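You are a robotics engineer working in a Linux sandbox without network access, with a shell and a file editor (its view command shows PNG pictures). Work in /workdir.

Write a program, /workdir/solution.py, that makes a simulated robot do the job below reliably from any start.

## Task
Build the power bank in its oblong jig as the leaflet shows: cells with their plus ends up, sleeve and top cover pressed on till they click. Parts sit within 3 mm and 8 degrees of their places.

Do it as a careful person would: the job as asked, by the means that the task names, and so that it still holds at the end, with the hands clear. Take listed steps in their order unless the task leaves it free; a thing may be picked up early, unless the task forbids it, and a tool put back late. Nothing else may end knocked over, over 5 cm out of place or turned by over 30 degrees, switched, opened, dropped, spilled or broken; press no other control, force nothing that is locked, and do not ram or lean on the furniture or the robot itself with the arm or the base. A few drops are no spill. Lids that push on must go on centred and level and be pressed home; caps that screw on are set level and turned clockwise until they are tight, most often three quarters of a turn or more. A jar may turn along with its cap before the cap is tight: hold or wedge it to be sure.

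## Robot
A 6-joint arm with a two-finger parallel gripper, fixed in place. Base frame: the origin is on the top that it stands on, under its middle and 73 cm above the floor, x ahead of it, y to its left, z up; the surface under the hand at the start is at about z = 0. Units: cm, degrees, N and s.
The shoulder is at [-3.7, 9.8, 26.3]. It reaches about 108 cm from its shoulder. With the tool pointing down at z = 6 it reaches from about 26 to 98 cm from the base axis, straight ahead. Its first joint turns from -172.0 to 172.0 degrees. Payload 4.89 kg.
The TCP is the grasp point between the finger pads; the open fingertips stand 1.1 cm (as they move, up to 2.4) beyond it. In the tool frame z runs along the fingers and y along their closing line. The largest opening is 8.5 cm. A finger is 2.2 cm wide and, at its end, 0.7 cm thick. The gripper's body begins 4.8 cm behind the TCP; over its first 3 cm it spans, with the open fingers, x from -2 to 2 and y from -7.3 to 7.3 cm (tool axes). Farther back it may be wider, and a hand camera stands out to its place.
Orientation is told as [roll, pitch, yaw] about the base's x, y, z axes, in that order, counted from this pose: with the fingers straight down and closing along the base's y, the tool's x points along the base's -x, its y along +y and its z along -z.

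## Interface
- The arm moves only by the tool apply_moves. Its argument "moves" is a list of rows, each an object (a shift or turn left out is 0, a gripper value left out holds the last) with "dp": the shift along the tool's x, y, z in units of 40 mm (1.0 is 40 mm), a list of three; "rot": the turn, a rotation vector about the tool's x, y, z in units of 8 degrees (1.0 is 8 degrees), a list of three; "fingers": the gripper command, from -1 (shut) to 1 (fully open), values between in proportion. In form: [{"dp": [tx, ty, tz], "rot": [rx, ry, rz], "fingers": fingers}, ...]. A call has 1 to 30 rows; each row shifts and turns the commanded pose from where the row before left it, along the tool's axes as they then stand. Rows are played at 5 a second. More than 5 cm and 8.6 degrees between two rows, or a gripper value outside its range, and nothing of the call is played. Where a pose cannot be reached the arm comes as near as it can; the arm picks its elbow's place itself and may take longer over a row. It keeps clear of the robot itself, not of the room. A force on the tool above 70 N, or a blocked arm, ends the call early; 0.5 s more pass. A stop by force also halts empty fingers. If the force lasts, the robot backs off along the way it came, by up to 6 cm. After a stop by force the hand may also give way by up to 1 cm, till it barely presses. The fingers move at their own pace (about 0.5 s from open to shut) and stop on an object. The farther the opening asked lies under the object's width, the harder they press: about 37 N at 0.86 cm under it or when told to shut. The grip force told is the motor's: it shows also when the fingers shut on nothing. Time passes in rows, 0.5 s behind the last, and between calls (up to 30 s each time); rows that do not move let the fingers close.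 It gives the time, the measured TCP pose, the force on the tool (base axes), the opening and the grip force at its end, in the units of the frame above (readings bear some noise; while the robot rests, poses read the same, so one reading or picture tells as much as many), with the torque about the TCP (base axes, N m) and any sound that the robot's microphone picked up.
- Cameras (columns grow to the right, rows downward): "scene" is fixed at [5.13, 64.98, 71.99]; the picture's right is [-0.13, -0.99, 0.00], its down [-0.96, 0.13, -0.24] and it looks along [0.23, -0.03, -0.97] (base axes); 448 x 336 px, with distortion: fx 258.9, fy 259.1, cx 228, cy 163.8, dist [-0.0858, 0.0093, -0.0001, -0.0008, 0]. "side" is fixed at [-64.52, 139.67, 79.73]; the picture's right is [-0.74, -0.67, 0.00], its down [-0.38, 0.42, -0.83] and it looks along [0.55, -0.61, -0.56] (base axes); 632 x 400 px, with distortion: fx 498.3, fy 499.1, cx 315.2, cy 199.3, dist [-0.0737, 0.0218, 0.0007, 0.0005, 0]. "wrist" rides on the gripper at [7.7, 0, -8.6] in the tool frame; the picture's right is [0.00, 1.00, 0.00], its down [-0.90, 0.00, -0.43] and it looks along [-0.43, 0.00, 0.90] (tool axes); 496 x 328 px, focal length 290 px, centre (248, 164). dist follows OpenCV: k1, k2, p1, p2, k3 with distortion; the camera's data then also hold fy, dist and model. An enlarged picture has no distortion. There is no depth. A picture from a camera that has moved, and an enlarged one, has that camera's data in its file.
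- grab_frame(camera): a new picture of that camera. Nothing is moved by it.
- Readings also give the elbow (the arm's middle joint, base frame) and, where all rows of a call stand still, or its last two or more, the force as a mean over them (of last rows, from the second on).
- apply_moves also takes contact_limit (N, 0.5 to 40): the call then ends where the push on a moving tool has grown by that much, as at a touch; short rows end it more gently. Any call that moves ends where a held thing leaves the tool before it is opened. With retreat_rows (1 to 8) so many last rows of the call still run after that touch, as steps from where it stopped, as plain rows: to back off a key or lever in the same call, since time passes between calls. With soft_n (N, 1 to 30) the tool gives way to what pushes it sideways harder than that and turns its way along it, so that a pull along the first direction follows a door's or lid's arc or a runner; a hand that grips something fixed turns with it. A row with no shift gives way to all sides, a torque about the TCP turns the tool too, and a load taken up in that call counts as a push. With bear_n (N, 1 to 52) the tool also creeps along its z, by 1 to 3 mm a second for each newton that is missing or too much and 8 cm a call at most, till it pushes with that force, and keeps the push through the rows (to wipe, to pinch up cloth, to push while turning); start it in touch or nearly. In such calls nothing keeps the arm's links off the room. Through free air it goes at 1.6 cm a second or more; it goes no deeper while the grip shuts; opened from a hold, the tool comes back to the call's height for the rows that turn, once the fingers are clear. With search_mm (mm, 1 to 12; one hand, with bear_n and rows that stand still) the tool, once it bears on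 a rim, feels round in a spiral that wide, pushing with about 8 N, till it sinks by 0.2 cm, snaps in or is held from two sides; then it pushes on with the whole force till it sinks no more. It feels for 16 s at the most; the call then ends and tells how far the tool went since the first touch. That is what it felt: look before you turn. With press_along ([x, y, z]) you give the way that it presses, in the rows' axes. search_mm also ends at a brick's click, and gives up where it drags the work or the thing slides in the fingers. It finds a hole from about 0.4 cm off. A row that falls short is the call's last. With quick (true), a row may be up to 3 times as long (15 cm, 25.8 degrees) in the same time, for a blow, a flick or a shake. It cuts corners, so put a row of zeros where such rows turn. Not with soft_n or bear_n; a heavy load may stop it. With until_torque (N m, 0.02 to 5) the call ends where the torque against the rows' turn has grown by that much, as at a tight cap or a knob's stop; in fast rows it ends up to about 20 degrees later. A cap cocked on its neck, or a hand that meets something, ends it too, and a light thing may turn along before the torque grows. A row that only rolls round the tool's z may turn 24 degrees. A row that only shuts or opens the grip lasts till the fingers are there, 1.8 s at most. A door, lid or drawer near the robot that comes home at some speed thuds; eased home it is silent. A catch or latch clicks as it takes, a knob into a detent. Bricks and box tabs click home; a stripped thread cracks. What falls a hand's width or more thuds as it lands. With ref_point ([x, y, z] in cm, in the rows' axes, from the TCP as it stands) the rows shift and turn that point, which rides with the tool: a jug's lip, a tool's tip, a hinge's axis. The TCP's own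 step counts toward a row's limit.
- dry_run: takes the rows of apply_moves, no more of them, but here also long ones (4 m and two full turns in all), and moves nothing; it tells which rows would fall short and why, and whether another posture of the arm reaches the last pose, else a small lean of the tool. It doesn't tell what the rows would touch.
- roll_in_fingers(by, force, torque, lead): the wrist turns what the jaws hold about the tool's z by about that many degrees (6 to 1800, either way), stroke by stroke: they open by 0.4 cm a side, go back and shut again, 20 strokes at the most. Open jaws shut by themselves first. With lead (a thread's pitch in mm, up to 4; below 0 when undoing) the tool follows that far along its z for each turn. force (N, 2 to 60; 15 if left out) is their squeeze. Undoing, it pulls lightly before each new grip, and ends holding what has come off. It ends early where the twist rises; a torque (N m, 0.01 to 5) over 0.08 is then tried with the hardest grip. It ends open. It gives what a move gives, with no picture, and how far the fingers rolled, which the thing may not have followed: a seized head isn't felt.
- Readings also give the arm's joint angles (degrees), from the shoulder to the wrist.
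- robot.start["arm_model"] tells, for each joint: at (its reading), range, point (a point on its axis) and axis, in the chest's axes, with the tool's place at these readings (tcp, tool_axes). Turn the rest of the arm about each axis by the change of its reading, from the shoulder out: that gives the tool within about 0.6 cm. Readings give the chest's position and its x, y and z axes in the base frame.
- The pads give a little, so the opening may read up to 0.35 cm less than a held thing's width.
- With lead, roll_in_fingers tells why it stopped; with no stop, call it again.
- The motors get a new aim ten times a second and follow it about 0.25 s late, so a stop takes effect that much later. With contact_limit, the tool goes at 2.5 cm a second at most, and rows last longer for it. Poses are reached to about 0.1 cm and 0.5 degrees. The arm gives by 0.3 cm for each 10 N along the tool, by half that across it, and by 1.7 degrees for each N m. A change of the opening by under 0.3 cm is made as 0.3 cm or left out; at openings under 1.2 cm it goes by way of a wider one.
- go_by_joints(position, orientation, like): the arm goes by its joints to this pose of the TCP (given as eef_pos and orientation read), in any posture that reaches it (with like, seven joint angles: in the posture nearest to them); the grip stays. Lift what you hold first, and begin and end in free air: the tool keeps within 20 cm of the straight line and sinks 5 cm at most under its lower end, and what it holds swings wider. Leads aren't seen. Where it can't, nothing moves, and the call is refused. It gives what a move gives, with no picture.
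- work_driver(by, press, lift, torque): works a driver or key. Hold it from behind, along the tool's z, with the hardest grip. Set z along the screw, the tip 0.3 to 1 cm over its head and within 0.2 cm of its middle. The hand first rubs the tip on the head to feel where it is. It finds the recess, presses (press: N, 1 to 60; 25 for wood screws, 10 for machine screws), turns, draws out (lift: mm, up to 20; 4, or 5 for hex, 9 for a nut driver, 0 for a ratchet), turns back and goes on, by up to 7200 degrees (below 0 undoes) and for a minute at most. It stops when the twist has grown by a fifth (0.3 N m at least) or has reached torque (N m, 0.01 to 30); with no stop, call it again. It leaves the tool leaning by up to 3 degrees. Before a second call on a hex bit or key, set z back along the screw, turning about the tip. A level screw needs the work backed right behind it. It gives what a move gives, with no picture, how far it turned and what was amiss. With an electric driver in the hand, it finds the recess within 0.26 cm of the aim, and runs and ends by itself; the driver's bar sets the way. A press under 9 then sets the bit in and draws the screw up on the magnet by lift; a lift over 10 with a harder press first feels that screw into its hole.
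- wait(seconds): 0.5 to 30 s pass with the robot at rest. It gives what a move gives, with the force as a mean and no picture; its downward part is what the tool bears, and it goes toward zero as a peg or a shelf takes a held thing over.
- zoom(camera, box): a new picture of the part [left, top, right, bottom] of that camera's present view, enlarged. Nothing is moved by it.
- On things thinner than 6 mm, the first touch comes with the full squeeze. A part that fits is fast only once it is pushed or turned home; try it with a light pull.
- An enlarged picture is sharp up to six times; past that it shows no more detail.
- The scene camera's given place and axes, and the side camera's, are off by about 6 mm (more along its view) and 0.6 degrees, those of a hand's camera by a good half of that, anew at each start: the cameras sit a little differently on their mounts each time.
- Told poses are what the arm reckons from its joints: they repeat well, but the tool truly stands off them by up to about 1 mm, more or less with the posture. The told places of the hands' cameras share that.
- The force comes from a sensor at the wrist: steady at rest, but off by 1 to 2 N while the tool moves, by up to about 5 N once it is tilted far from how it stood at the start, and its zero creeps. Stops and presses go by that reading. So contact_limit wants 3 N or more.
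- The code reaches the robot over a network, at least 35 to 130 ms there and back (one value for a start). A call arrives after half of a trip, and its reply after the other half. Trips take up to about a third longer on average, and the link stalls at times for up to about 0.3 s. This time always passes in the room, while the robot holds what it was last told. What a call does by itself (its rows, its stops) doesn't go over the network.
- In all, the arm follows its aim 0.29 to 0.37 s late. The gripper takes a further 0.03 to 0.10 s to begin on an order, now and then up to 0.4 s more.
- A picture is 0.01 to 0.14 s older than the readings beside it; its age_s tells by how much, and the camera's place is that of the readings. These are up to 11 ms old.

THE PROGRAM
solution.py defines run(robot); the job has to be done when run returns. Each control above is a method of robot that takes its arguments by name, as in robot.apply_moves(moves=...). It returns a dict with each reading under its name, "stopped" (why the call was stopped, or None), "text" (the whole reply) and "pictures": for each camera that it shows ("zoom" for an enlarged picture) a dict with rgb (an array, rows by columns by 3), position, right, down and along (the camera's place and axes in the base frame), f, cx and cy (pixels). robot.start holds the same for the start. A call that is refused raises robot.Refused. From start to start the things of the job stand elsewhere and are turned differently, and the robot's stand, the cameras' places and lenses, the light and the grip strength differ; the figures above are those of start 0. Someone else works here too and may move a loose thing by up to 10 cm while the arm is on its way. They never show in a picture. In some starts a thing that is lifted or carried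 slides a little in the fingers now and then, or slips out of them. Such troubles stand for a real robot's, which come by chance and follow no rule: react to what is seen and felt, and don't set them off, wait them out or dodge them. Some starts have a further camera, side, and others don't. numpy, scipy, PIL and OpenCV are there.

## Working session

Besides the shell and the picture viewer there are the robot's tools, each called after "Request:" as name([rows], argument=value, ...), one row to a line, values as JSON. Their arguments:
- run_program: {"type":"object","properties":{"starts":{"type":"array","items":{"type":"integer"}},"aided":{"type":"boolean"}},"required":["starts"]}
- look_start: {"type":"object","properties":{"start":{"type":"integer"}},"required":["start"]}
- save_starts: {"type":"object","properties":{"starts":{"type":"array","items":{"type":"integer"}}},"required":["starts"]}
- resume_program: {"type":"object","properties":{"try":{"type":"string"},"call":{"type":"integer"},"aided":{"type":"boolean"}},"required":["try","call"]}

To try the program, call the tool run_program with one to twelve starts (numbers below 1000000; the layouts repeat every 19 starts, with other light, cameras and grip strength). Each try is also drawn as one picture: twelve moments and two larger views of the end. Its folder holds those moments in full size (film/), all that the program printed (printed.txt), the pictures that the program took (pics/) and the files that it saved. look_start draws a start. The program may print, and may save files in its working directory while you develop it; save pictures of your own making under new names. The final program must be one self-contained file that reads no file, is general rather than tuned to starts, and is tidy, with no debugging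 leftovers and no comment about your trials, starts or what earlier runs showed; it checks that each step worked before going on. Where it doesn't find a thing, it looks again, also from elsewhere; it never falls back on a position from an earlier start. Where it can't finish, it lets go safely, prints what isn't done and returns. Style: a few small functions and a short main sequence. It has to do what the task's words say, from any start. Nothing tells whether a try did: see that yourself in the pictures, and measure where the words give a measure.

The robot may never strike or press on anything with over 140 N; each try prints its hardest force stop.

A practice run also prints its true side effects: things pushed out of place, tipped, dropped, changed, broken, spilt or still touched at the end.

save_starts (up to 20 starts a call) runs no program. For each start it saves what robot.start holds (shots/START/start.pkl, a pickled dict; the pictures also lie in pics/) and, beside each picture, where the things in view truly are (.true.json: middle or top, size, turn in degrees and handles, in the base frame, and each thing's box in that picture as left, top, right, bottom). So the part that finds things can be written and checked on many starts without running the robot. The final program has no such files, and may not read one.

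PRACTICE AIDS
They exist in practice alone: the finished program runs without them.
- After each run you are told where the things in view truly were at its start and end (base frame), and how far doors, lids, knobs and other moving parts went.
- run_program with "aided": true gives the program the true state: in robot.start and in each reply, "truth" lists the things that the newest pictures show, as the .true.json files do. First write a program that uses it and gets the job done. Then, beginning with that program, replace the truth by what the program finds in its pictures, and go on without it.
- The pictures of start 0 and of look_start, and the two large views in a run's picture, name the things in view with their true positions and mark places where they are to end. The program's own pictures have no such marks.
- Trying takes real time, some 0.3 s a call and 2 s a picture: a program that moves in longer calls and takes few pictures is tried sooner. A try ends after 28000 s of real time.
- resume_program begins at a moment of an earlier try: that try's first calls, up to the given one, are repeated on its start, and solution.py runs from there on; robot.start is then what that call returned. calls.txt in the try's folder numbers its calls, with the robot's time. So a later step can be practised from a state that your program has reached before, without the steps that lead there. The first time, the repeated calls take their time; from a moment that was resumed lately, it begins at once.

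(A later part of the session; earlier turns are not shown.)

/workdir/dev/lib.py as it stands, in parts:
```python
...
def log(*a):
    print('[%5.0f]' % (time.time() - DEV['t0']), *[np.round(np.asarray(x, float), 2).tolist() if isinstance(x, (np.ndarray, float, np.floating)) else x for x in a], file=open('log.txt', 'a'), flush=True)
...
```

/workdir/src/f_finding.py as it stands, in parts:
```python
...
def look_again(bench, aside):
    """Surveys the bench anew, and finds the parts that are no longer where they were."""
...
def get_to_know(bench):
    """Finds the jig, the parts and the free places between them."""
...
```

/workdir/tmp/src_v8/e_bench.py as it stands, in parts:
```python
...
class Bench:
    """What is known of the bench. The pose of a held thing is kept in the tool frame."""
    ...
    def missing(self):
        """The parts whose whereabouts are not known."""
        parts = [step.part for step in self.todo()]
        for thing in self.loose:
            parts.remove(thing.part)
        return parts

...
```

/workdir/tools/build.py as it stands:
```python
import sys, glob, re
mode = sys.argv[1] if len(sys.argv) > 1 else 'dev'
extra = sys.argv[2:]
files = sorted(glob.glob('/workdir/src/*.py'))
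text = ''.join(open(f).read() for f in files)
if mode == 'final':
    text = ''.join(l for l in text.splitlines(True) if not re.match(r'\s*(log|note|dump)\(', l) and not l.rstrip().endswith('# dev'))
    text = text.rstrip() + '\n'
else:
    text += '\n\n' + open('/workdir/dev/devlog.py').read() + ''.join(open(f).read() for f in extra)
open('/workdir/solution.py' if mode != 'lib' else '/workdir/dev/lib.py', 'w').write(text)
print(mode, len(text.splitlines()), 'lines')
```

Request:
run_program(starts=[78,79,84,86,88,91])

```text
start 78: the program ran to its end; ended at 1594 s after 1125 calls; force stops 0; side effects: none; picture: runs/031_start78/film.png
truly, at the start (base frame, cm): black bottom cap middle [62.4, -5.4, 0.9], turned -161.0 degrees; yellow cell spacer middle [49.5, 3.5, 1.1], turned 17.0 degrees; green round cell middle [67.2, 27.3, 3.3], turned 69.0 degrees; green round cell middle [72.0, 6.5, 3.3], turned -71.0 degrees; green round cell middle [61.8, 1.4, 3.3], turned -86.0 degrees; green round cell middle [69.4, -0.7, 3.3], turned 102.0 degrees; green round cell middle [90.5, 15.3, 3.3], turned 63.0 degrees; green round cell middle [47.2, 20.6, 3.3], turned -63.0 degrees; orange cell spacer middle [83.9, -2.5, 1.4], turned -140.0 degrees; blue contact plate middle [93.3, 4.9, 1.2], turned 18.0 degrees; green converter board middle [84.4, 6.8, 1.1], turned 51.0 degrees; red push cap middle [94.0, 17.5, 1.0], turned 170.0 degrees; white torch lens middle [101.0, 2.0, 0.9], turned 31.0 degrees; teal case sleeve middle [107.4, 18.2, 2.7], turned 68.0 degrees; black top cover middle [94.5, 25.3, 0.6], turned 7.0 degrees
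truly, at the end (base frame, cm): black bottom cap middle [78.0, 14.5, 1.9], turned 0.0 degrees; yellow cell spacer middle [77.9, 14.5, 2.5], turned 0.0 degrees; green round cell middle [75.8, 13.5, 4.8], turned 52.0 degrees; green round cell middle [77.9, 13.5, 4.8], turned 7.0 degrees; green round cell middle [80.1, 13.5, 4.8], turned -84.0 degrees; green round cell middle [75.9, 15.6, 4.8], turned 120.0 degrees; green round cell middle [78.0, 15.6, 4.8], turned 154.0 degrees; green round cell middle [80.0, 15.5, 4.8], turned -68.0 degrees; orange cell spacer middle [78.0, 14.5, 8.3], turned -180.0 degrees; blue contact plate middle [78.0, 14.5, 8.5], turned 0.0 degrees; green converter board middle [78.0, 14.5, 9.8], turned 0.0 degrees; red push cap middle [80.1, 14.6, 10.2], turned 161.0 degrees; white torch lens middle [75.9, 14.5, 10.1], turned 43.0 degrees; teal case sleeve middle [78.0, 14.5, 6.3], turned 180.0 degrees; black top cover middle [78.0, 14.5, 10.5], turned 0.0 degrees; white spacer block middle [93.3, 4.9, 0.5], turned 18.0 degrees
The power bank is built.

start 79: the program ran to its end; ended at 1695 s after 1160 calls; force stops 0; side effects: none; picture: runs/031_start79/film.png
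truly, at the start (base frame, cm): black bottom cap middle [43.4, -41.5, 0.9], turned 118.0 degrees; yellow cell spacer middle [58.5, -16.1, 1.1], turned -58.0 degrees; green round cell middle [37.1, -45.8, 3.3], turned 2.0 degrees; green round cell middle [65.6, -27.8, 3.3], turned 118.0 degrees; green round cell middle [79.5, -42.4, 3.3], turned 121.0 degrees; green round cell middle [41.7, -28.7, 3.3], turned -30.0 degrees; green round cell middle [50.9, -52.0, 3.3], turned -139.0 degrees; green round cell middle [53.8, -46.3, 3.3], turned 139.0 degrees; orange cell spacer middle [60.8, -55.4, 1.4], turned 43.0 degrees; blue contact plate middle [76.8, -74.6, 1.2], turned -24.0 degrees; green converter board middle [84.6, -55.6, 1.1], turned -171.0 degrees; red push cap middle [68.1, -71.6, 1.0], turned -172.0 degrees; white torch lens middle [50.8, -57.6, 0.9], turned 45.0 degrees; teal case sleeve middle [100.0, -48.0, 2.7], turned 39.0 degrees; black top cover middle [70.3, -61.8, 0.6], turned -172.0 degrees
truly, at the end (base frame, cm): black bottom cap middle [65.4, -44.8, 1.9], turned -45.0 degrees; yellow cell spacer middle [65.4, -44.8, 2.5], turned -45.0 degrees; green round cell middle [66.1, -47.1, 4.8], turned 28.0 degrees; green round cell middle [64.6, -42.6, 4.8], turned 113.0 degrees; green round cell middle [66.1, -44.1, 4.8], turned 31.0 degrees; green round cell middle [67.6, -45.6, 4.8], turned -19.0 degrees; green round cell middle [63.1, -44.1, 4.8], turned -103.0 degrees; green round cell middle [64.6, -45.6, 4.8], turned 74.0 degrees; orange cell spacer middle [65.4, -44.8, 8.3], turned -45.0 degrees; blue contact plate middle [65.4, -44.8, 8.5], turned -45.0 degrees; green converter board middle [65.4, -44.8, 9.8], turned -45.0 degrees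; red push cap middle [66.9, -46.3, 10.2], turned -174.0 degrees; white torch lens middle [64.0, -43.3, 10.1], turned 59.0 degrees; teal case sleeve middle [65.4, -44.8, 6.3], turned 135.0 degrees; black top cover middle [65.4, -44.8, 10.5], turned 135.0 degrees; wooden cell block middle [53.8, -29.7, 0.8], turned -45.0 degrees
The power bank is built.

start 84: the program ran to its end; ended at 1165 s after 742 calls; force stops 0; side effects: none; picture: runs/031_start84/film.png
truly, at the start (base frame, cm): black bottom cap middle [81.4, 7.2, 0.9], turned 159.0 degrees; yellow cell spacer middle [47.4, 31.6, 1.1], turned 170.0 degrees; green round cell middle [47.7, 2.9, 3.3], turned 167.0 degrees; green round cell middle [46.8, -5.6, 3.3], turned 29.0 degrees; green round cell middle [39.7, 9.2, 3.3], turned 108.0 degrees; green round cell middle [60.6, 21.0, 3.3], turned -71.0 degrees; green round cell middle [40.4, -6.7, 3.3], turned -1.0 degrees; green round cell middle [65.9, 26.3, 3.3], turned 160.0 degrees; orange cell spacer middle [61.4, 0.4, 1.4], turned -80.0 degrees; blue contact plate middle [95.1, 0.5, 1.2], turned 5.0 degrees; green converter board middle [84.0, 22.5, 1.9], turned 49.0 degrees; red push cap middle [71.1, 0.4, 1.0], turned 59.0 degrees; white torch lens middle [106.3, 7.8, 0.9], turned 85.0 degrees; teal case sleeve middle [102.1, 19.6, 2.7], turned 52.0 degrees; black top cover middle [87.6, 19.4, 0.6], turned 18.0 degrees; wooden cell block middle [49.0, 17.0, 0.8], turned 0.0 degrees
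truly, at the end (base frame, cm): black bottom cap middle [68.0, 14.5, 1.9], turned 180.0 degrees; yellow cell spacer middle [68.0, 14.5, 2.5], turned 180.0 degrees; green round cell middle [65.9, 13.4, 4.8], turned -157.0 degrees; green round cell middle [70.1, 13.4, 4.8], turned 39.0 degrees; green round cell middle [65.9, 15.6, 4.8], turned 113.0 degrees; green round cell middle [68.0, 13.4, 4.8], turned -150.0 degrees; green round cell middle [70.2, 15.5, 4.8], turned 44.0 degrees; green round cell middle [68.0, 15.5, 4.8], turned -128.0 degrees; orange cell spacer middle [68.1, 14.5, 8.3], turned 0.0 degrees; blue contact plate middle [68.1, 14.5, 8.5], turned 0.0 degrees; green converter board middle [68.1, 14.5, 9.8], turned 0.0 degrees; red push cap middle [70.2, 14.5, 10.2], turned 66.0 degrees; white torch lens middle [66.0, 14.5, 10.1], turned 27.0 degrees; teal case sleeve middle [68.0, 14.5, 6.3], turned 180.0 degrees; black top cover middle [68.0, 14.5, 10.5], turned 0.0 degrees; leaflet middle [74.9, 41.2, 13.3], turned -2.0 degrees
The power bank is built.

start 86: the program ran to its end; ended at 1287 s after 907 calls; force stops 0; side effects: none; picture: runs/031_start86/film.png
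truly, at the start (base frame, cm): black bottom cap middle [66.5, -2.9, 0.9], turned 122.0 degrees; yellow cell spacer middle [55.8, -4.3, 1.1], turned 17.0 degrees; green round cell middle [50.9, 2.5, 3.3], turned 164.0 degrees; green round cell middle [48.7, 12.3, 3.3], turned 100.0 degrees; green round cell middle [54.7, 26.6, 3.3], turned -126.0 degrees; green round cell middle [59.6, 7.3, 3.3], turned 23.0 degrees; green round cell middle [79.4, 24.2, 3.3], turned 131.0 degrees; green round cell middle [61.1, 26.7, 3.3], turned 73.0 degrees; orange cell spacer middle [90.2, 9.8, 1.4], turned -11.0 degrees; blue contact plate middle [100.9, -3.7, 1.2], turned -22.0 degrees; green converter board middle [101.3, 34.5, 1.1], turned 104.0 degrees; red push cap middle [68.7, 16.9, 1.0], turned 174.0 degrees; white torch lens middle [71.7, 6.1, 0.9], turned 85.0 degrees; teal case sleeve middle [86.1, -1.0, 2.7], turned -142.0 degrees; black top cover middle [89.6, 24.4, 0.6], turned 37.0 degrees; orange back cover middle [32.5, 14.5, 3.4], turned 0.0 degrees
truly, at the end (base frame, cm): black bottom cap middle [78.0, 14.5, 1.9], turned 180.0 degrees; yellow cell spacer middle [78.0, 14.5, 2.5], turned 0.0 degrees; green round cell middle [80.1, 15.5, 4.8], turned -180.0 degrees; green round cell middle [80.1, 13.4, 4.8], turned 82.0 degrees; green round cell middle [75.9, 15.6, 4.8], turned -135.0 degrees; green round cell middle [78.0, 15.5, 4.8], turned 118.0 degrees; green round cell middle [77.9, 13.4, 4.8], turned -164.0 degrees; green round cell middle [75.8, 13.5, 4.8], turned 59.0 degrees; orange cell spacer middle [78.0, 14.5, 8.3], turned 0.0 degrees; blue contact plate middle [78.0, 14.5, 8.5], turned 1.0 degrees; green converter board middle [78.0, 14.5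, 9.8], turned 1.0 degrees; red push cap middle [80.1, 14.5, 10.2], turned 163.0 degrees; white torch lens middle [75.9, 14.5, 10.1], turned 73.0 degrees; teal case sleeve middle [78.0, 14.5, 6.3], turned 0.0 degrees; black top cover middle [78.0, 14.5, 10.5], turned 180.0 degrees; leaflet middle [73.6, 43.9, 13.3], turned -10.0 degrees
The power bank is built.

start 88: the program ran to its end; ended at 1365 s after 912 calls; force stops 0; side effects: none; picture: runs/031_start88/film.png
truly, at the start (base frame, cm): black bottom cap middle [62.4, -0.7, 0.9], turned 11.0 degrees; yellow cell spacer middle [46.2, 38.8, 1.1], turned -26.0 degrees; green round cell middle [52.9, -7.4, 3.3], turned 155.0 degrees; green round cell middle [43.3, 4.5, 3.3], turned -26.0 degrees; green round cell middle [52.9, 7.4, 3.3], turned 103.0 degrees; green round cell middle [50.5, 26.5, 3.3], turned -58.0 degrees; green round cell middle [75.0, 9.7, 3.3], turned -175.0 degrees; green round cell middle [38.2, 16.0, 3.3], turned -129.0 degrees; orange cell spacer middle [74.4, 0.5, 1.4], turned 108.0 degrees; blue contact plate middle [84.5, 4.3, 1.2], turned 18.0 degrees; green converter board middle [58.3, 5.3, 1.1], turned 164.0 degrees; red push cap middle [50.6, 1.7, 1.0], turned -85.0 degrees; white torch lens middle [105.4, 8.7, 0.9], turned -36.0 degrees; teal case sleeve middle [90.3, 20.6, 2.7], turned -93.0 degrees; black top cover middle [75.8, 25.4, 0.6], turned 25.0 degrees; wooden cell block middle [49.0, 17.0, 0.8], turned 0.0 degrees
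truly, at the end (base frame, cm): black bottom cap middle [68.0, 14.5, 1.9], turned -180.0 degrees; yellow cell spacer middle [68.0, 14.6, 2.5], turned 0.0 degrees; green round cell middle [65.9, 15.7, 4.8], turned -180.0 degrees; green round cell middle [70.1, 13.5, 4.8], turned -23.0 degrees; green round cell middle [68.0, 15.6, 4.8], turned -159.0 degrees; green round cell middle [65.9, 13.5, 4.8], turned -72.0 degrees; green round cell middle [68.0, 13.5, 4.8], turned 106.0 degrees; green round cell middle [70.1, 15.6, 4.8], turned -130.0 degrees; orange cell spacer middle [68.0, 14.6, 8.3], turned -180.0 degrees; blue contact plate middle [68.1, 14.6, 8.5], turned 0.0 degrees; green converter board middle [68.1, 14.6, 9.8], turned 0.0 degrees; red push cap middle [70.2, 14.6, 10.2], turned -74.0 degrees; white torch lens middle [66.0, 14.6, 10.1], turned -104.0 degrees; teal case sleeve middle [68.0, 14.5, 6.3], turned 180.0 degrees; black top cover middle [68.0, 14.5, 10.5], turned -180.0 degrees; leaflet middle [75.6, 44.6, 13.3], turned 9.0 degrees
The power bank is built.

start 91: the program ran to its end; ended at 1325 s after 924 calls; force stops 0; side effects: none; picture: runs/031_start91/film.png
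truly, at the start (base frame, cm): black bottom cap middle [46.2, -41.4, 0.9], turned -143.0 degrees; yellow cell spacer middle [36.8, -37.3, 1.1], turned -8.0 degrees; green round cell middle [66.6, -31.8, 3.3], turned -104.0 degrees; green round cell middle [57.5, -39.2, 3.3], turned 26.0 degrees; green round cell middle [58.9, -22.1, 3.3], turned -125.0 degrees; green round cell middle [47.7, -48.9, 3.3], turned 166.0 degrees; green round cell middle [58.3, -12.1, 3.3], turned 11.0 degrees; green round cell middle [60.3, -58.0, 3.3], turned -170.0 degrees; orange cell spacer middle [56.2, -52.7, 1.4], turned -161.0 degrees; blue contact plate middle [68.7, -73.0, 1.2], turned -55.0 degrees; green converter board middle [76.2, -38.9, 1.1], turned 107.0 degrees; red push cap middle [96.7, -47.5, 1.0], turned -55.0 degrees; white torch lens middle [47.4, -56.9, 0.9], turned -156.0 degrees; teal case sleeve middle [90.2, -61.1, 2.7], turned 167.0 degrees; black top cover middle [71.6, -57.3, 0.6], turned -78.0 degrees; orange back cover middle [33.2, -12.7, 3.4], turned -45.0 degrees
truly, at the end (base frame, cm): black bottom cap middle [65.4, -44.8, 1.9], turned 135.0 degrees; yellow cell spacer middle [65.4, -44.8, 2.5], turned -45.0 degrees; green round cell middle [66.2, -44.1, 4.8], turned 157.0 degrees; green round cell middle [64.7, -45.6, 4.8], turned -45.0 degrees; green round cell middle [66.2, -47.1, 4.8], turned -133.0 degrees; green round cell middle [64.7, -42.6, 4.8], turned -180.0 degrees; green round cell middle [67.7, -45.6, 4.8], turned -5.0 degrees; green round cell middle [63.2, -44.1, 4.8], turned -144.0 degrees; orange cell spacer middle [65.5, -44.8, 8.3], turned 135.0 degrees; blue contact plate middle [65.5, -44.9, 8.5], turned -45.0 degrees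; green converter board middle [65.5, -44.9, 9.8], turned -45.0 degrees; red push cap middle [66.9, -46.3, 10.2], turned -137.0 degrees; white torch lens middle [64.0, -43.4, 10.1], turned 174.0 degrees; teal case sleeve middle [65.4, -44.8, 6.3], turned -45.0 degrees; black top cover middle [65.4, -44.8, 10.5], turned 135.0 degrees; leaflet middle [85.6, -22.4, 13.3], turned -44.0 degrees
The power bank is built.
```

Request:
run_program(starts=[93,190000,380025,570009,760014,950004])

```text
start 93: the program ran to its end; ended at 4901 s after 3744 calls; force stops 0; side effects: pb cell0 on the floor; picture: runs/032_start93/film.png
truly, at the start (base frame, cm): black bottom cap middle [66.3, -3.9, 0.9], turned -82.0 degrees; yellow cell spacer middle [81.4, 1.0, 1.1], turned 122.0 degrees; green round cell middle [57.9, 8.0, 3.3], turned -78.0 degrees; green round cell middle [59.4, 3.4, 3.3], turned -11.0 degrees; green round cell middle [71.6, 26.4, 3.3], turned -56.0 degrees; green round cell middle [77.4, 27.8, 3.3], turned 23.0 degrees; green round cell middle [65.4, 3.9, 3.3], turned -27.0 degrees; green round cell middle [66.3, 25.8, 3.3], turned 110.0 degrees; orange cell spacer middle [91.2, -3.4, 1.4], turned 178.0 degrees; blue contact plate middle [101.1, -2.4, 1.2], turned 3.0 degrees; green converter board middle [93.3, 17.8, 1.7], turned 117.0 degrees; red push cap middle [54.4, 25.4, 1.0], turned -175.0 degrees; white torch lens middle [88.4, 5.9, 0.9], turned -91.0 degrees; teal case sleeve middle [101.3, 29.9, 2.7], turned 172.0 degrees; black top cover middle [90.5, 24.6, 0.6], turned 97.0 degrees
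truly, at the end (base frame, cm): black bottom cap middle [78.0, 14.5, 1.9], turned -180.0 degrees; yellow cell spacer middle [78.0, 14.5, 2.5], turned -180.0 degrees; green round cell middle [68.8, -27.9, -72.1], turned -32.0 degrees; green round cell middle [80.1, 13.5, 4.8], turned -22.0 degrees; green round cell middle [78.0, 15.5, 4.8], turned 28.0 degrees; green round cell middle [78.0, 13.5, 4.8], turned -69.0 degrees; green round cell middle [75.9, 15.5, 4.8], turned -22.0 degrees; green round cell middle [75.9, 13.5, 4.8], turned 93.0 degrees; orange cell spacer middle [91.2, -3.4, 1.4], turned 178.0 degrees; blue contact plate middle [101.1, -2.4, 1.2], turned 3.0 degrees; green converter board middle [93.3, 17.8, 1.7], turned 117.0 degrees; red push cap middle [54.4, 25.4, 1.0], turned -175.0 degrees; white torch lens middle [88.4, 5.9, 0.9], turned -91.0 degrees; teal case sleeve middle [101.3, 29.9, 2.7], turned 172.0 degrees; black top cover middle [90.5, 24.6, 0.6], turned 97.0 degrees; leaflet middle [73.0, 44.2, 13.3], turned -7.0 degrees
Stopped because the cell is not to be seen. Still to be built in: cell, orange spacer, contact plate, board, lens, push cap, sleeve, top cover.

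start 190000: the program ran to its end; ended at 1085 s after 713 calls; force stops 0; side effects: none; picture: runs/032_start190000/film.png
truly, at the start (base frame, cm): black bottom cap middle [24.3, 56.6, 0.9], turned -168.0 degrees; yellow cell spacer middle [-2.7, 95.9, 1.1], turned -141.0 degrees; green round cell middle [1.3, 87.6, 3.3], turned 132.0 degrees; green round cell middle [22.5, 75.6, 3.3], turned -137.0 degrees; green round cell middle [28.7, 94.7, 3.3], turned -94.0 degrees; green round cell middle [7.1, 81.8, 3.3], turned 154.0 degrees; green round cell middle [16.8, 52.0, 3.3], turned -45.0 degrees; green round cell middle [-2.6, 84.4, 3.3], turned -177.0 degrees; orange cell spacer middle [13.2, 28.9, 1.4], turned 1.0 degrees; blue contact plate middle [1.5, 42.0, 1.2], turned -90.0 degrees; green converter board middle [0.7, 74.9, 1.1], turned 145.0 degrees; red push cap middle [9.4, 94.8, 1.0], turned 53.0 degrees; white torch lens middle [28.9, 41.8, 0.9], turned 176.0 degrees; teal case sleeve middle [-4.5, 50.1, 2.7], turned 170.0 degrees; black top cover middle [5.7, 53.2, 0.6], turned 113.0 degrees; yellow current meter middle [28.0, 19.7, 5.6], turned -90.0 degrees
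truly, at the end (base frame, cm): black bottom cap middle [14.5, 67.0, 1.9], turned -90.0 degrees; yellow cell spacer middle [14.5, 67.0, 2.5], turned -90.0 degrees; green round cell middle [13.5, 64.9, 4.8], turned 142.0 degrees; green round cell middle [13.4, 67.0, 4.8], turned 153.0 degrees; green round cell middle [15.6, 64.9, 4.8], turned -34.0 degrees; green round cell middle [13.5, 69.1, 4.8], turned 178.0 degrees; green round cell middle [15.6, 67.0, 4.8], turned -105.0 degrees; green round cell middle [15.6, 69.1, 4.8], turned 164.0 degrees; orange cell spacer middle [14.5, 67.0, 8.3], turned 90.0 degrees; blue contact plate middle [14.5, 67.0, 8.5], turned -90.0 degrees; green converter board middle [14.5, 67.0, 9.8], turned -90.0 degrees; red push cap middle [14.5, 65.0, 10.2], turned 72.0 degrees; white torch lens middle [14.5, 69.1, 10.1], turned -137.0 degrees; teal case sleeve middle [14.5, 67.0, 6.3], turned 90.0 degrees; black top cover middle [14.5, 67.0, 10.5], turned 90.0 degrees; leaflet middle [45.5, 69.9, 13.3], turned -80.0 degrees
The power bank is built.

start 380025: the program ran to its end; ended at 1404 s after 904 calls; force stops 0; side effects: none; picture: runs/032_start380025/film.png
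truly, at the start (base frame, cm): black bottom cap middle [5.8, 79.4, 0.9], turned 176.0 degrees; yellow cell spacer middle [13.9, 98.7, 1.1], turned 141.0 degrees; green round cell middle [-3.8, 84.9, 3.3], turned 144.0 degrees; green round cell middle [27.7, 72.1, 3.3], turned -54.0 degrees; green round cell middle [30.2, 87.3, 3.3], turned 120.0 degrees; green round cell middle [-5.3, 92.3, 3.3], turned 167.0 degrees; green round cell middle [25.8, 93.9, 3.3], turned 136.0 degrees; green round cell middle [26.8, 55.1, 3.3], turned 64.0 degrees; orange cell spacer middle [-6.9, 66.3, 1.4], turned -87.0 degrees; blue contact plate middle [13.8, 55.1, 1.2], turned -90.0 degrees; green converter board middle [14.9, 45.6, 1.1], turned 111.0 degrees; red push cap middle [1.3, 68.7, 1.0], turned 160.0 degrees; white torch lens middle [22.1, 73.0, 0.9], turned -82.0 degrees; teal case sleeve middle [27.2, 47.9, 2.7], turned -79.0 degrees; black top cover middle [2.3, 62.6, 0.6], turned 169.0 degrees; white spacer block middle [10.0, 42.0, 0.5], turned -90.0 degrees
truly, at the end (base frame, cm): black bottom cap middle [14.5, 67.0, 1.9], turned -90.0 degrees; yellow cell spacer middle [14.5, 66.9, 2.5], turned 90.0 degrees; green round cell middle [15.6, 69.1, 4.8], turned 122.0 degrees; green round cell middle [13.4, 66.9, 4.8], turned -122.0 degrees; green round cell middle [13.5, 69.1, 4.8], turned 146.0 degrees; green round cell middle [15.5, 64.8, 4.8], turned 157.0 degrees; green round cell middle [13.5, 64.8, 4.8], turned 137.0 degrees; green round cell middle [15.6, 66.9, 4.8], turned -18.0 degrees; orange cell spacer middle [14.5, 67.0, 8.3], turned -90.0 degrees; blue contact plate middle [14.5, 67.0, 8.5], turned -90.0 degrees; green converter board middle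 [14.5, 67.0, 9.8], turned -90.0 degrees; red push cap middle [14.5, 64.9, 10.2], turned 164.0 degrees; white torch lens middle [14.5, 69.1, 10.1], turned -173.0 degrees; teal case sleeve middle [14.5, 67.0, 6.3], turned 90.0 degrees; black top cover middle [14.5, 67.0, 10.5], turned -90.0 degrees; white spacer block middle [13.8, 55.1, 0.5], turned -90.0 degrees
The power bank is built.

start 570009: the program ran to its end; ended at 1767 s after 1322 calls; force stops 0; side effects: none; picture: runs/032_start570009/film.png
truly, at the start (base frame, cm): black bottom cap middle [26.6, 83.9, 0.9], turned -101.0 degrees; yellow cell spacer middle [0.5, 96.6, 1.1], turned 164.0 degrees; green round cell middle [4.2, 77.6, 3.3], turned -74.0 degrees; green round cell middle [-1.0, 70.4, 3.3], turned 45.0 degrees; green round cell middle [-6.8, 70.3, 3.3], turned -137.0 degrees; green round cell middle [27.3, 95.1, 3.3], turned -90.0 degrees; green round cell middle [7.3, 83.6, 3.3], turned 43.0 degrees; green round cell middle [7.2, 60.9, 3.3], turned -175.0 degrees; orange cell spacer middle [0.0, 61.5, 1.4], turned 121.0 degrees; blue contact plate middle [0.0, 51.3, 1.2], turned -64.0 degrees; green converter board middle [15.8, 54.3, 2.1], turned -71.0 degrees; red push cap middle [-6.8, 59.9, 1.0], turned -69.0 degrees; white torch lens middle [4.8, 70.1, 0.9], turned 174.0 degrees; teal case sleeve middle [1.8, 34.9, 2.7], turned -86.0 degrees; black top cover middle [18.7, 52.4, 0.6], turned -105.0 degrees; white spacer block middle [10.0, 47.0, 0.5], turned -90.0 degrees
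truly, at the end (base frame, cm): black bottom cap middle [14.5, 72.0, 1.9], turned -90.0 degrees; yellow cell spacer middle [14.5, 72.0, 2.5], turned -90.0 degrees; green round cell middle [13.4, 72.0, 4.8], turned -111.0 degrees; green round cell middle [15.5, 74.1, 4.8], turned 30.0 degrees; green round cell middle [13.4, 69.8, 4.8], turned -86.0 degrees; green round cell middle [15.6, 69.8, 4.8], turned -22.0 degrees; green round cell middle [13.4, 74.1, 4.8], turned 54.0 degrees; green round cell middle [15.5, 72.0, 4.8], turned 117.0 degrees; orange cell spacer middle [14.4, 72.0, 8.3], turned 90.0 degrees; blue contact plate middle [14.5, 72.0, 8.5], turned 90.0 degrees; green converter board middle [14.5, 72.0, 9.8], turned -90.0 degrees; red push cap middle [14.5, 69.9, 10.2], turned -67.0 degrees; white torch lens middle [14.5, 74.1, 10.1], turned -145.0 degrees; teal case sleeve middle [14.5, 72.0, 6.3], turned 90.0 degrees; black top cover middle [14.5, 72.0, 10.5], turned -90.0 degrees; leaflet middle [45.1, 67.1, 13.3], turned -79.0 degrees
The power bank is built.

start 760014: the program ran to its end; ended at 1121 s after 713 calls; force stops 0; side effects: none; picture: runs/032_start760014/film.png
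truly, at the start (base frame, cm): black bottom cap middle [34.4, -36.7, 0.9], turned 133.0 degrees; yellow cell spacer middle [23.6, -25.9, 1.1], turned -8.0 degrees; green round cell middle [59.7, -27.8, 3.3], turned 125.0 degrees; green round cell middle [48.8, -8.8, 3.3], turned 73.0 degrees; green round cell middle [38.3, -30.5, 3.3], turned 146.0 degrees; green round cell middle [33.7, -24.6, 3.3], turned -19.0 degrees; green round cell middle [67.2, -47.5, 3.3], turned -52.0 degrees; green round cell middle [65.4, -30.1, 3.3], turned 164.0 degrees; orange cell spacer middle [54.3, -56.3, 1.4], turned -64.0 degrees; blue contact plate middle [63.8, -68.9, 1.2], turned -20.0 degrees; green converter board middle [43.6, -48.9, 1.1], turned -141.0 degrees; red push cap middle [48.5, -35.2, 1.0], turned 56.0 degrees; white torch lens middle [74.3, -69.7, 0.9], turned -111.0 degrees; teal case sleeve middle [82.0, -48.1, 2.7], turned 20.0 degrees; black top cover middle [72.9, -40.5, 0.6], turned 11.0 degrees; wooden cell block middle [46.7, -22.6, 0.8], turned -45.0 degrees
truly, at the end (base frame, cm): black bottom cap middle [58.4, -37.8, 1.9], turned 135.0 degrees; yellow cell spacer middle [58.3, -37.8, 2.5], turned 135.0 degrees; green round cell middle [57.6, -38.5, 4.8], turned 41.0 degrees; green round cell middle [60.6, -38.5, 4.8], turned 67.0 degrees; green round cell middle [57.6, -35.5, 4.8], turned 166.0 degrees; green round cell middle [59.1, -40.0, 4.8], turned -10.0 degrees; green round cell middle [56.1, -37.0, 4.8], turned -53.0 degrees; green round cell middle [59.1, -37.1, 4.8], turned 67.0 degrees; orange cell spacer middle [58.3, -37.8, 8.3], turned -45.0 degrees; blue contact plate middle [58.3, -37.8, 8.5], turned -45.0 degrees; green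 converter board middle [58.3, -37.8, 9.8], turned -45.0 degrees; red push cap middle [59.8, -39.3, 10.2], turned 53.0 degrees; white torch lens middle [56.8, -36.4, 10.1], turned -99.0 degrees; teal case sleeve middle [58.4, -37.8, 6.3], turned 135.0 degrees; black top cover middle [58.4, -37.8, 10.5], turned 135.0 degrees; leaflet middle [83.4, -19.0, 13.3], turned -30.0 degrees
The power bank is built.

start 950004: the program ran to its end; ended at 1033 s after 685 calls; force stops 0; side effects: none; picture: runs/032_start950004/film.png
truly, at the start (base frame, cm): black bottom cap middle [57.9, 2.4, 0.9], turned 176.0 degrees; yellow cell spacer middle [66.1, -1.4, 1.1], turned 96.0 degrees; green round cell middle [45.2, 6.0, 3.3], turned 91.0 degrees; green round cell middle [76.9, 18.6, 3.3], turned 52.0 degrees; green round cell middle [58.5, 11.0, 3.3], turned 174.0 degrees; green round cell middle [57.2, 30.4, 3.3], turned 69.0 degrees; green round cell middle [71.7, 1.5, 3.3], turned -151.0 degrees; green round cell middle [51.1, 2.6, 3.3], turned 31.0 degrees; orange cell spacer middle [90.1, 0.8, 1.4], turned -12.0 degrees; blue contact plate middle [80.2, 1.5, 1.2], turned 25.0 degrees; green converter board middle [85.4, 25.6, 1.8], turned -30.0 degrees; red push cap middle [45.1, 27.2, 1.0], turned -129.0 degrees; white torch lens middle [99.8, -6.0, 0.9], turned -124.0 degrees; teal case sleeve middle [104.8, 13.3, 2.7], turned -61.0 degrees; black top cover middle [90.7, 27.4, 0.6], turned -102.0 degrees; wooden cell block middle [49.0, 17.0, 0.8], turned 0.0 degrees
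truly, at the end (base frame, cm): black bottom cap middle [68.0, 14.5, 1.9], turned -180.0 degrees; yellow cell spacer middle [67.9, 14.5, 2.5], turned -180.0 degrees; green round cell middle [70.0, 15.6, 4.8], turned 95.0 degrees; green round cell middle [67.9, 13.4, 4.8], turned -21.0 degrees; green round cell middle [67.9, 15.5, 4.8], turned -94.0 degrees; green round cell middle [65.8, 15.5, 4.8], turned 47.0 degrees; green round cell middle [65.8, 13.4, 4.8], turned -140.0 degrees; green round cell middle [70.0, 13.4, 4.8], turned 27.0 degrees; orange cell spacer middle [67.9, 14.5, 8.3], turned 0.0 degrees; blue contact plate middle [67.9, 14.4, 8.5], turned 0.0 degrees; green converter board middle [67.9, 14.4, 9.8], turned 0.0 degrees; red push cap middle [70.0, 14.4, 10.2], turned -149.0 degrees; white torch lens middle [65.8, 14.4, 10.1], turned -119.0 degrees; teal case sleeve middle [68.0, 14.5, 6.3], turned -180.0 degrees; black top cover middle [68.0, 14.5, 10.5], turned -180.0 degrees; white spacer block middle [80.2, 1.6, 0.5], turned 27.0 degrees
The power bank is built.
```

```bash
cd /workdir; python3 tools/before.py 032_start93 | head -20; ls runs/032_start93/film
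```

```text
93 238 275.2 a w z a w z a w z a a a a z a a a w a a a a w g
93 457 549.3 a a a w z a a a a a a w z a w z w a a a a a w g
93 984 1260.5 w z a w z a w z a a a a z a a a a w a a a a w g
93 1220 1556.4 a a a a w z a a a a a a w z a w z w a a a a w g
93 1438 1877.9 z a w z a w z a w z a w z a w z a w z w a a w g
93 1639 2123.2 a w z a w z a w z a w z a w z a w z w a a a w g
93 1846 2402.7 a w z a w z a w z a w z a w z a w z w a a a w g
93 2055 2671.9 z a w z a w z a w z a w z a w z w a a a a a w g
93 2273 2971.5 z a w z a w z a w z a w z a w z a w z w a a w g
93 2492 3277.8 a w z a w z a w z a w z a w z a w z w a a a w g
93 2682 3478.3 w z a w z a w z a w z a w z a w z w a a a a w g
93 2896 3754.4 z a w z a w z a w z a w z a w z a w z w a a w g
93 3097 3979.9 a w z a w z a w z a w z a w z a w z w a a a w g
93 3311 4288.4 a w z a w z a w z a w z a w z a w z w a a a w g
93 3530 4608.6 a w z a w z a w z a w z a w z a w z w a a a w g
00_0s.png
01_75s.png
02_180s.png
03_414s.png
04_809s.png
05_1113s.png
06_1727s.png
07_2381s.png
08_3169s.png
09_3700s.png
10_4333s.png
11_4901s.png
```

View /workdir/runs/032_start93/film.png

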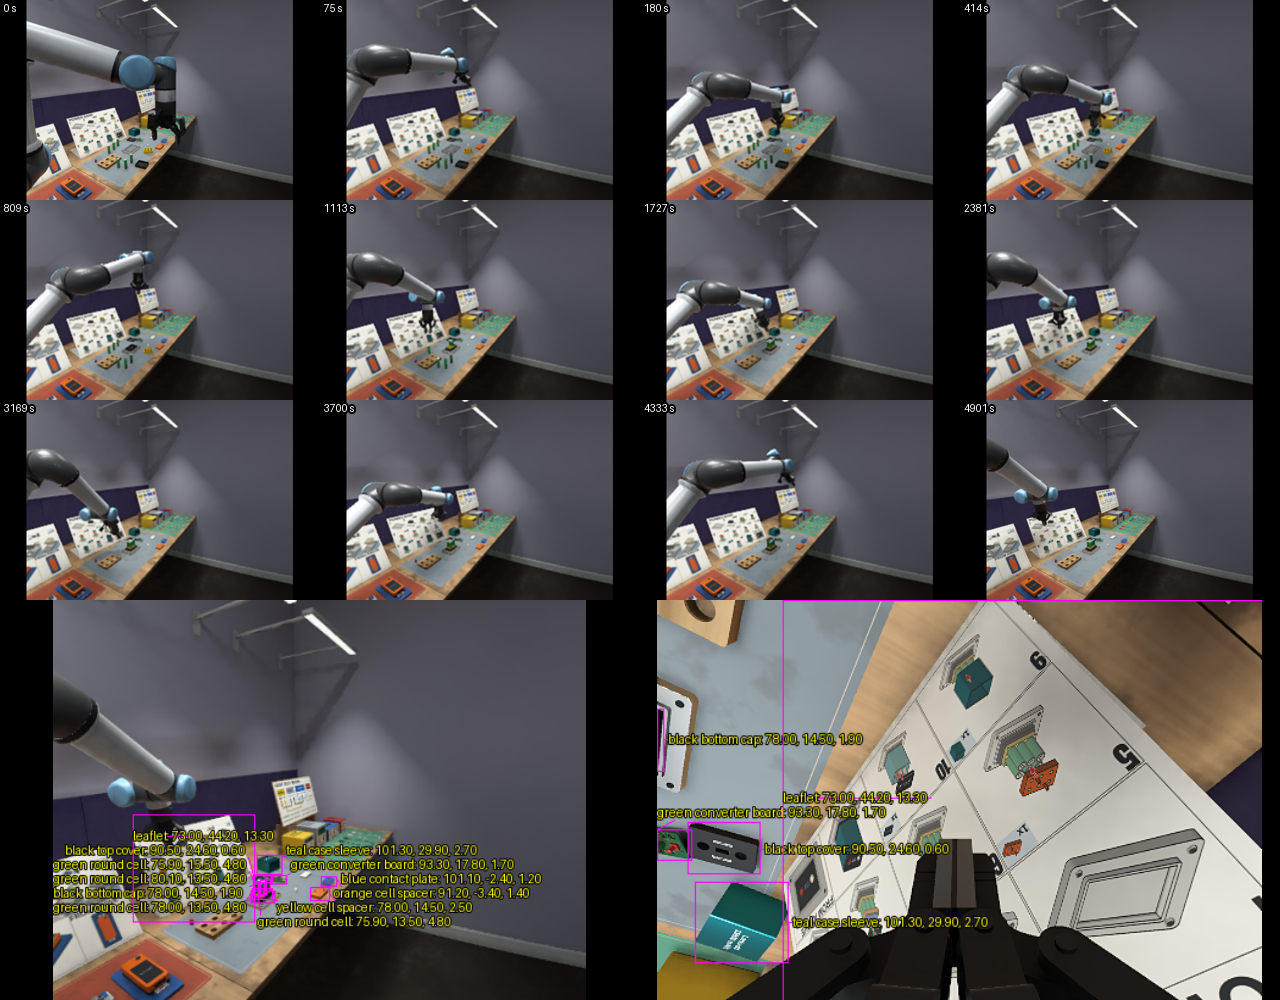

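```bash
cd /workdir && python3 - <<'EOF'
import cv2
im = cv2.imread('tmp/a.png'); cv2.imwrite('tmp/b.png', im[:132*4])
EOF
sed -n 964,985p runs/032_start93/calls.txt | tr '\n' ';'
```

```text
964 1223.8 s wait;965 1223.9 s zoom;966 1228.0 s apply_moves;967 1229.1 s wait;968 1229.3 s zoom;969 1235.3 s apply_moves;970 1238.0 s apply_moves;971 1239.4 s apply_moves;972 1240.8 s apply_moves;973 1240.9 s zoom;974 1243.3 s apply_moves;975 1244.5 s apply_moves;976 1245.5 s apply_moves;977 1248.9 s apply_moves;978 1250.1 s wait;979 1251.3 s apply_moves;980 1252.7 s apply_moves;981 1253.9 s apply_moves;982 1259.2 s apply_moves;983 1260.3 s wait;984 1260.5 s grab_frame;985 1260.6 s zoom;
```

View /workdir/tmp/b.png

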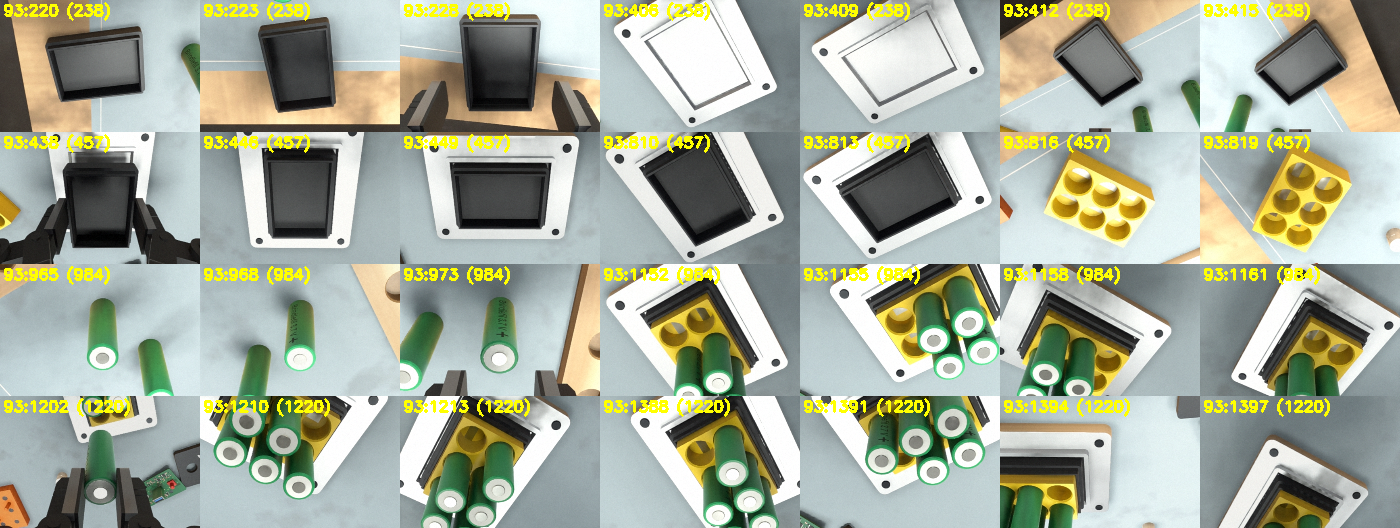

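```bash
cd /workdir && ls dev tools; cat dev/devlog.py; grep -n "log(\|note(\|# dev" src/f_finding.py
```

```text
dev:
base.py
chaos.py
devlog.py
exp1.py
exp2.py
exp3.py
exp4.py
exp5.py
exp6.py
exp7.py
lib.py
vis.py

tools:
before.py
build.py
cal.py
celleach.py
celltops.py
dims.py
ed.py
fits.py
mont.py
names.py
ov.py
ov2.py
ov3.py
sv.py
tr.py
import pickle, time, warnings, resource
warnings.filterwarnings('ignore', 'Gimbal')
DEV = dict(surveys=[], stock=[], n=0, fits=[], robot=None, t0=time.time())
def log(*a):
    print('[%5.0f]' % (time.time() - DEV['t0']), *[np.round(np.asarray(x, float), 2).tolist() if isinstance(x, (np.ndarray, float, np.floating)) else x for x in a], file=open('log.txt', 'a'), flush=True)
def show(T):
    return np.r_[T[:3, 3], Rotation.from_matrix(T[:3, :3]).as_euler('xyz', degrees=True)[::-1]]
def overlay(view, solids, T, screens=()):
    im = (255 * (view.rgb[:, :, ::-1] / 255.) ** .75).astype(np.uint8).copy()
    X, D = visible_edges(view, solids, T, list(screens))
    if len(X):
        off, w = peaks(probe(view, X, D, lambda d: T @ twist(d), np.zeros(6), 6)[0], 1.2)
        for p, o, ww in zip(view.project(apply(T, X)), off, w):
            cv2.circle(im, tuple(np.rint(p * 16).astype(int).tolist()), 14, (0, 255, 0) if ww > 0 and abs(o) < 1.5 else (0, 0, 255), -1, cv2.LINE_AA, 4)
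    return im
def note(tag, part, views, guess, T, support, screens=()):
    DEV['n'] += 1
    log('fit%03d' % DEV['n'], tag, part.name, show(T), 'sup', support, 'd', between(guess, T))
    if views[0].rgb.shape[1] > 600: return
    ims = [overlay(v, part.solids, T, screens) for v in views[:4]]
    ims = [cv2.resize(i, (496, 328)) for i in ims]
    cv2.imwrite('fit%03d_%s_%s.jpg' % (DEV['n'], tag, part.name.split()[-1]), np.hstack(ims), [cv2.IMWRITE_JPEG_QUALITY, 88])
    save('fits.pkl', dict(n=DEV['n'], tag=tag, part=part.name, guess=guess, T=T, support=support, screens=[([tuple(s) for s in S], P) for S, P in screens],
                            views=[pack(v) for v in views if v.rgb.shape[1] < 600]))
def pack(v):
    return dict(rgb=v.rgb, tool=v.tool, T=v.T, f=v.f, centre=v.centre, opening=v.opening, given=v.given)
def keep(bench, pairs):
    log('peak MB', resource.getrusage(0).ru_maxrss // 1024)
    save('surveys.pkl', dict(pairs=[[pack(v) for v in pair] for pair in pairs], fixtures=bench.fixtures.astype(np.float32), spots=bench.spots, mount=bench.mount,
        stack=[(t.part.name, t.T) for t in bench.stack], loose=[(t.part.name, t.T) for t in bench.loose]))
def save(name, entry):
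    with open(name, 'ab') as f: pickle.dump(entry, f)
65:            log('scan', swing, turn, score, show(guess))
69:                note('jig', JIG, [close], guess, T, support)
86:    keep(bench, pairs)  # dev
171:    log('  admit', thing.part.name, score, show(thing.T))
189:        DEV['stock'].append((score, thing.part.name, thing.T, alone, thing.part in bench.missing()))  # dev
191:            log('  found', thing.part.name, score, show(thing.T))
208:    log('  clumps', [(len(c), c.mean(0).round(1).tolist()) for c in clumps[:6]])
227:        log('  stray', thing.part.name, guesses[-1][0], show(thing.T))
244:    log('missing', [part.name for part in bench.missing()])
```

```bash
cd /workdir && cat > dev/exp8.py <<'EOF'


def run(robot):
    bench = Bench(robot)
    get_to_know(bench)
    log('missing', [p.name for p in bench.missing()])
    look_again(bench, 0)
    log('missing', [p.name for p in bench.missing()])
EOF
python3 tools/build.py dev dev/exp8.py
```

```text
dev 1427 lines
```

Request:
run_program(starts=[93], aided=true)

```text
start 93: the program ran to its end; ended at 390 s after 392 calls; force stops 0; side effects: none; picture: runs/033_start93/film.png
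truly, at the start (base frame, cm): black bottom cap middle [66.3, -3.9, 0.9], turned -82.0 degrees; yellow cell spacer middle [81.4, 1.0, 1.1], turned 122.0 degrees; green round cell middle [57.9, 8.0, 3.3], turned -78.0 degrees; green round cell middle [59.4, 3.4, 3.3], turned -11.0 degrees; green round cell middle [71.6, 26.4, 3.3], turned -56.0 degrees; green round cell middle [77.4, 27.8, 3.3], turned 23.0 degrees; green round cell middle [65.4, 3.9, 3.3], turned -27.0 degrees; green round cell middle [66.3, 25.8, 3.3], turned 110.0 degrees; orange cell spacer middle [91.2, -3.4, 1.4], turned 178.0 degrees; blue contact plate middle [101.1, -2.4, 1.2], turned 3.0 degrees; green converter board middle [93.3, 17.8, 1.7], turned 117.0 degrees; red push cap middle [54.4, 25.4, 1.0], turned -175.0 degrees; white torch lens middle [88.4, 5.9, 0.9], turned -91.0 degrees; teal case sleeve middle [101.3, 29.9, 2.7], turned 172.0 degrees; black top cover middle [90.5, 24.6, 0.6], turned 97.0 degrees
truly, at the end (base frame, cm): black bottom cap middle [66.3, -3.9, 0.9], turned -82.0 degrees; yellow cell spacer middle [81.4, 1.0, 1.1], turned 122.0 degrees; green round cell middle [57.9, 8.0, 3.3], turned -78.0 degrees; green round cell middle [59.4, 3.4, 3.3], turned -11.0 degrees; green round cell middle [71.6, 26.4, 3.3], turned -56.0 degrees; green round cell middle [77.4, 27.8, 3.3], turned 23.0 degrees; green round cell middle [65.4, 3.9, 3.3], turned -27.0 degrees; green round cell middle [66.3, 25.8, 3.3], turned 110.0 degrees; orange cell spacer middle [91.2, -3.4, 1.4], turned 178.0 degrees; blue contact plate middle [101.1, -2.4, 1.2], turned 3.0 degrees; green converter board middle [93.3, 17.8, 1.7], turned 117.0 degrees; red push cap middle [54.4, 25.4,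 1.0], turned -175.0 degrees; white torch lens middle [88.4, 5.9, 0.9], turned -91.0 degrees; teal case sleeve middle [101.3, 29.9, 2.7], turned 172.0 degrees; black top cover middle [90.5, 24.6, 0.6], turned 97.0 degrees; white spacer block middle [101.1, -2.4, 0.5], turned 3.0 degrees
```

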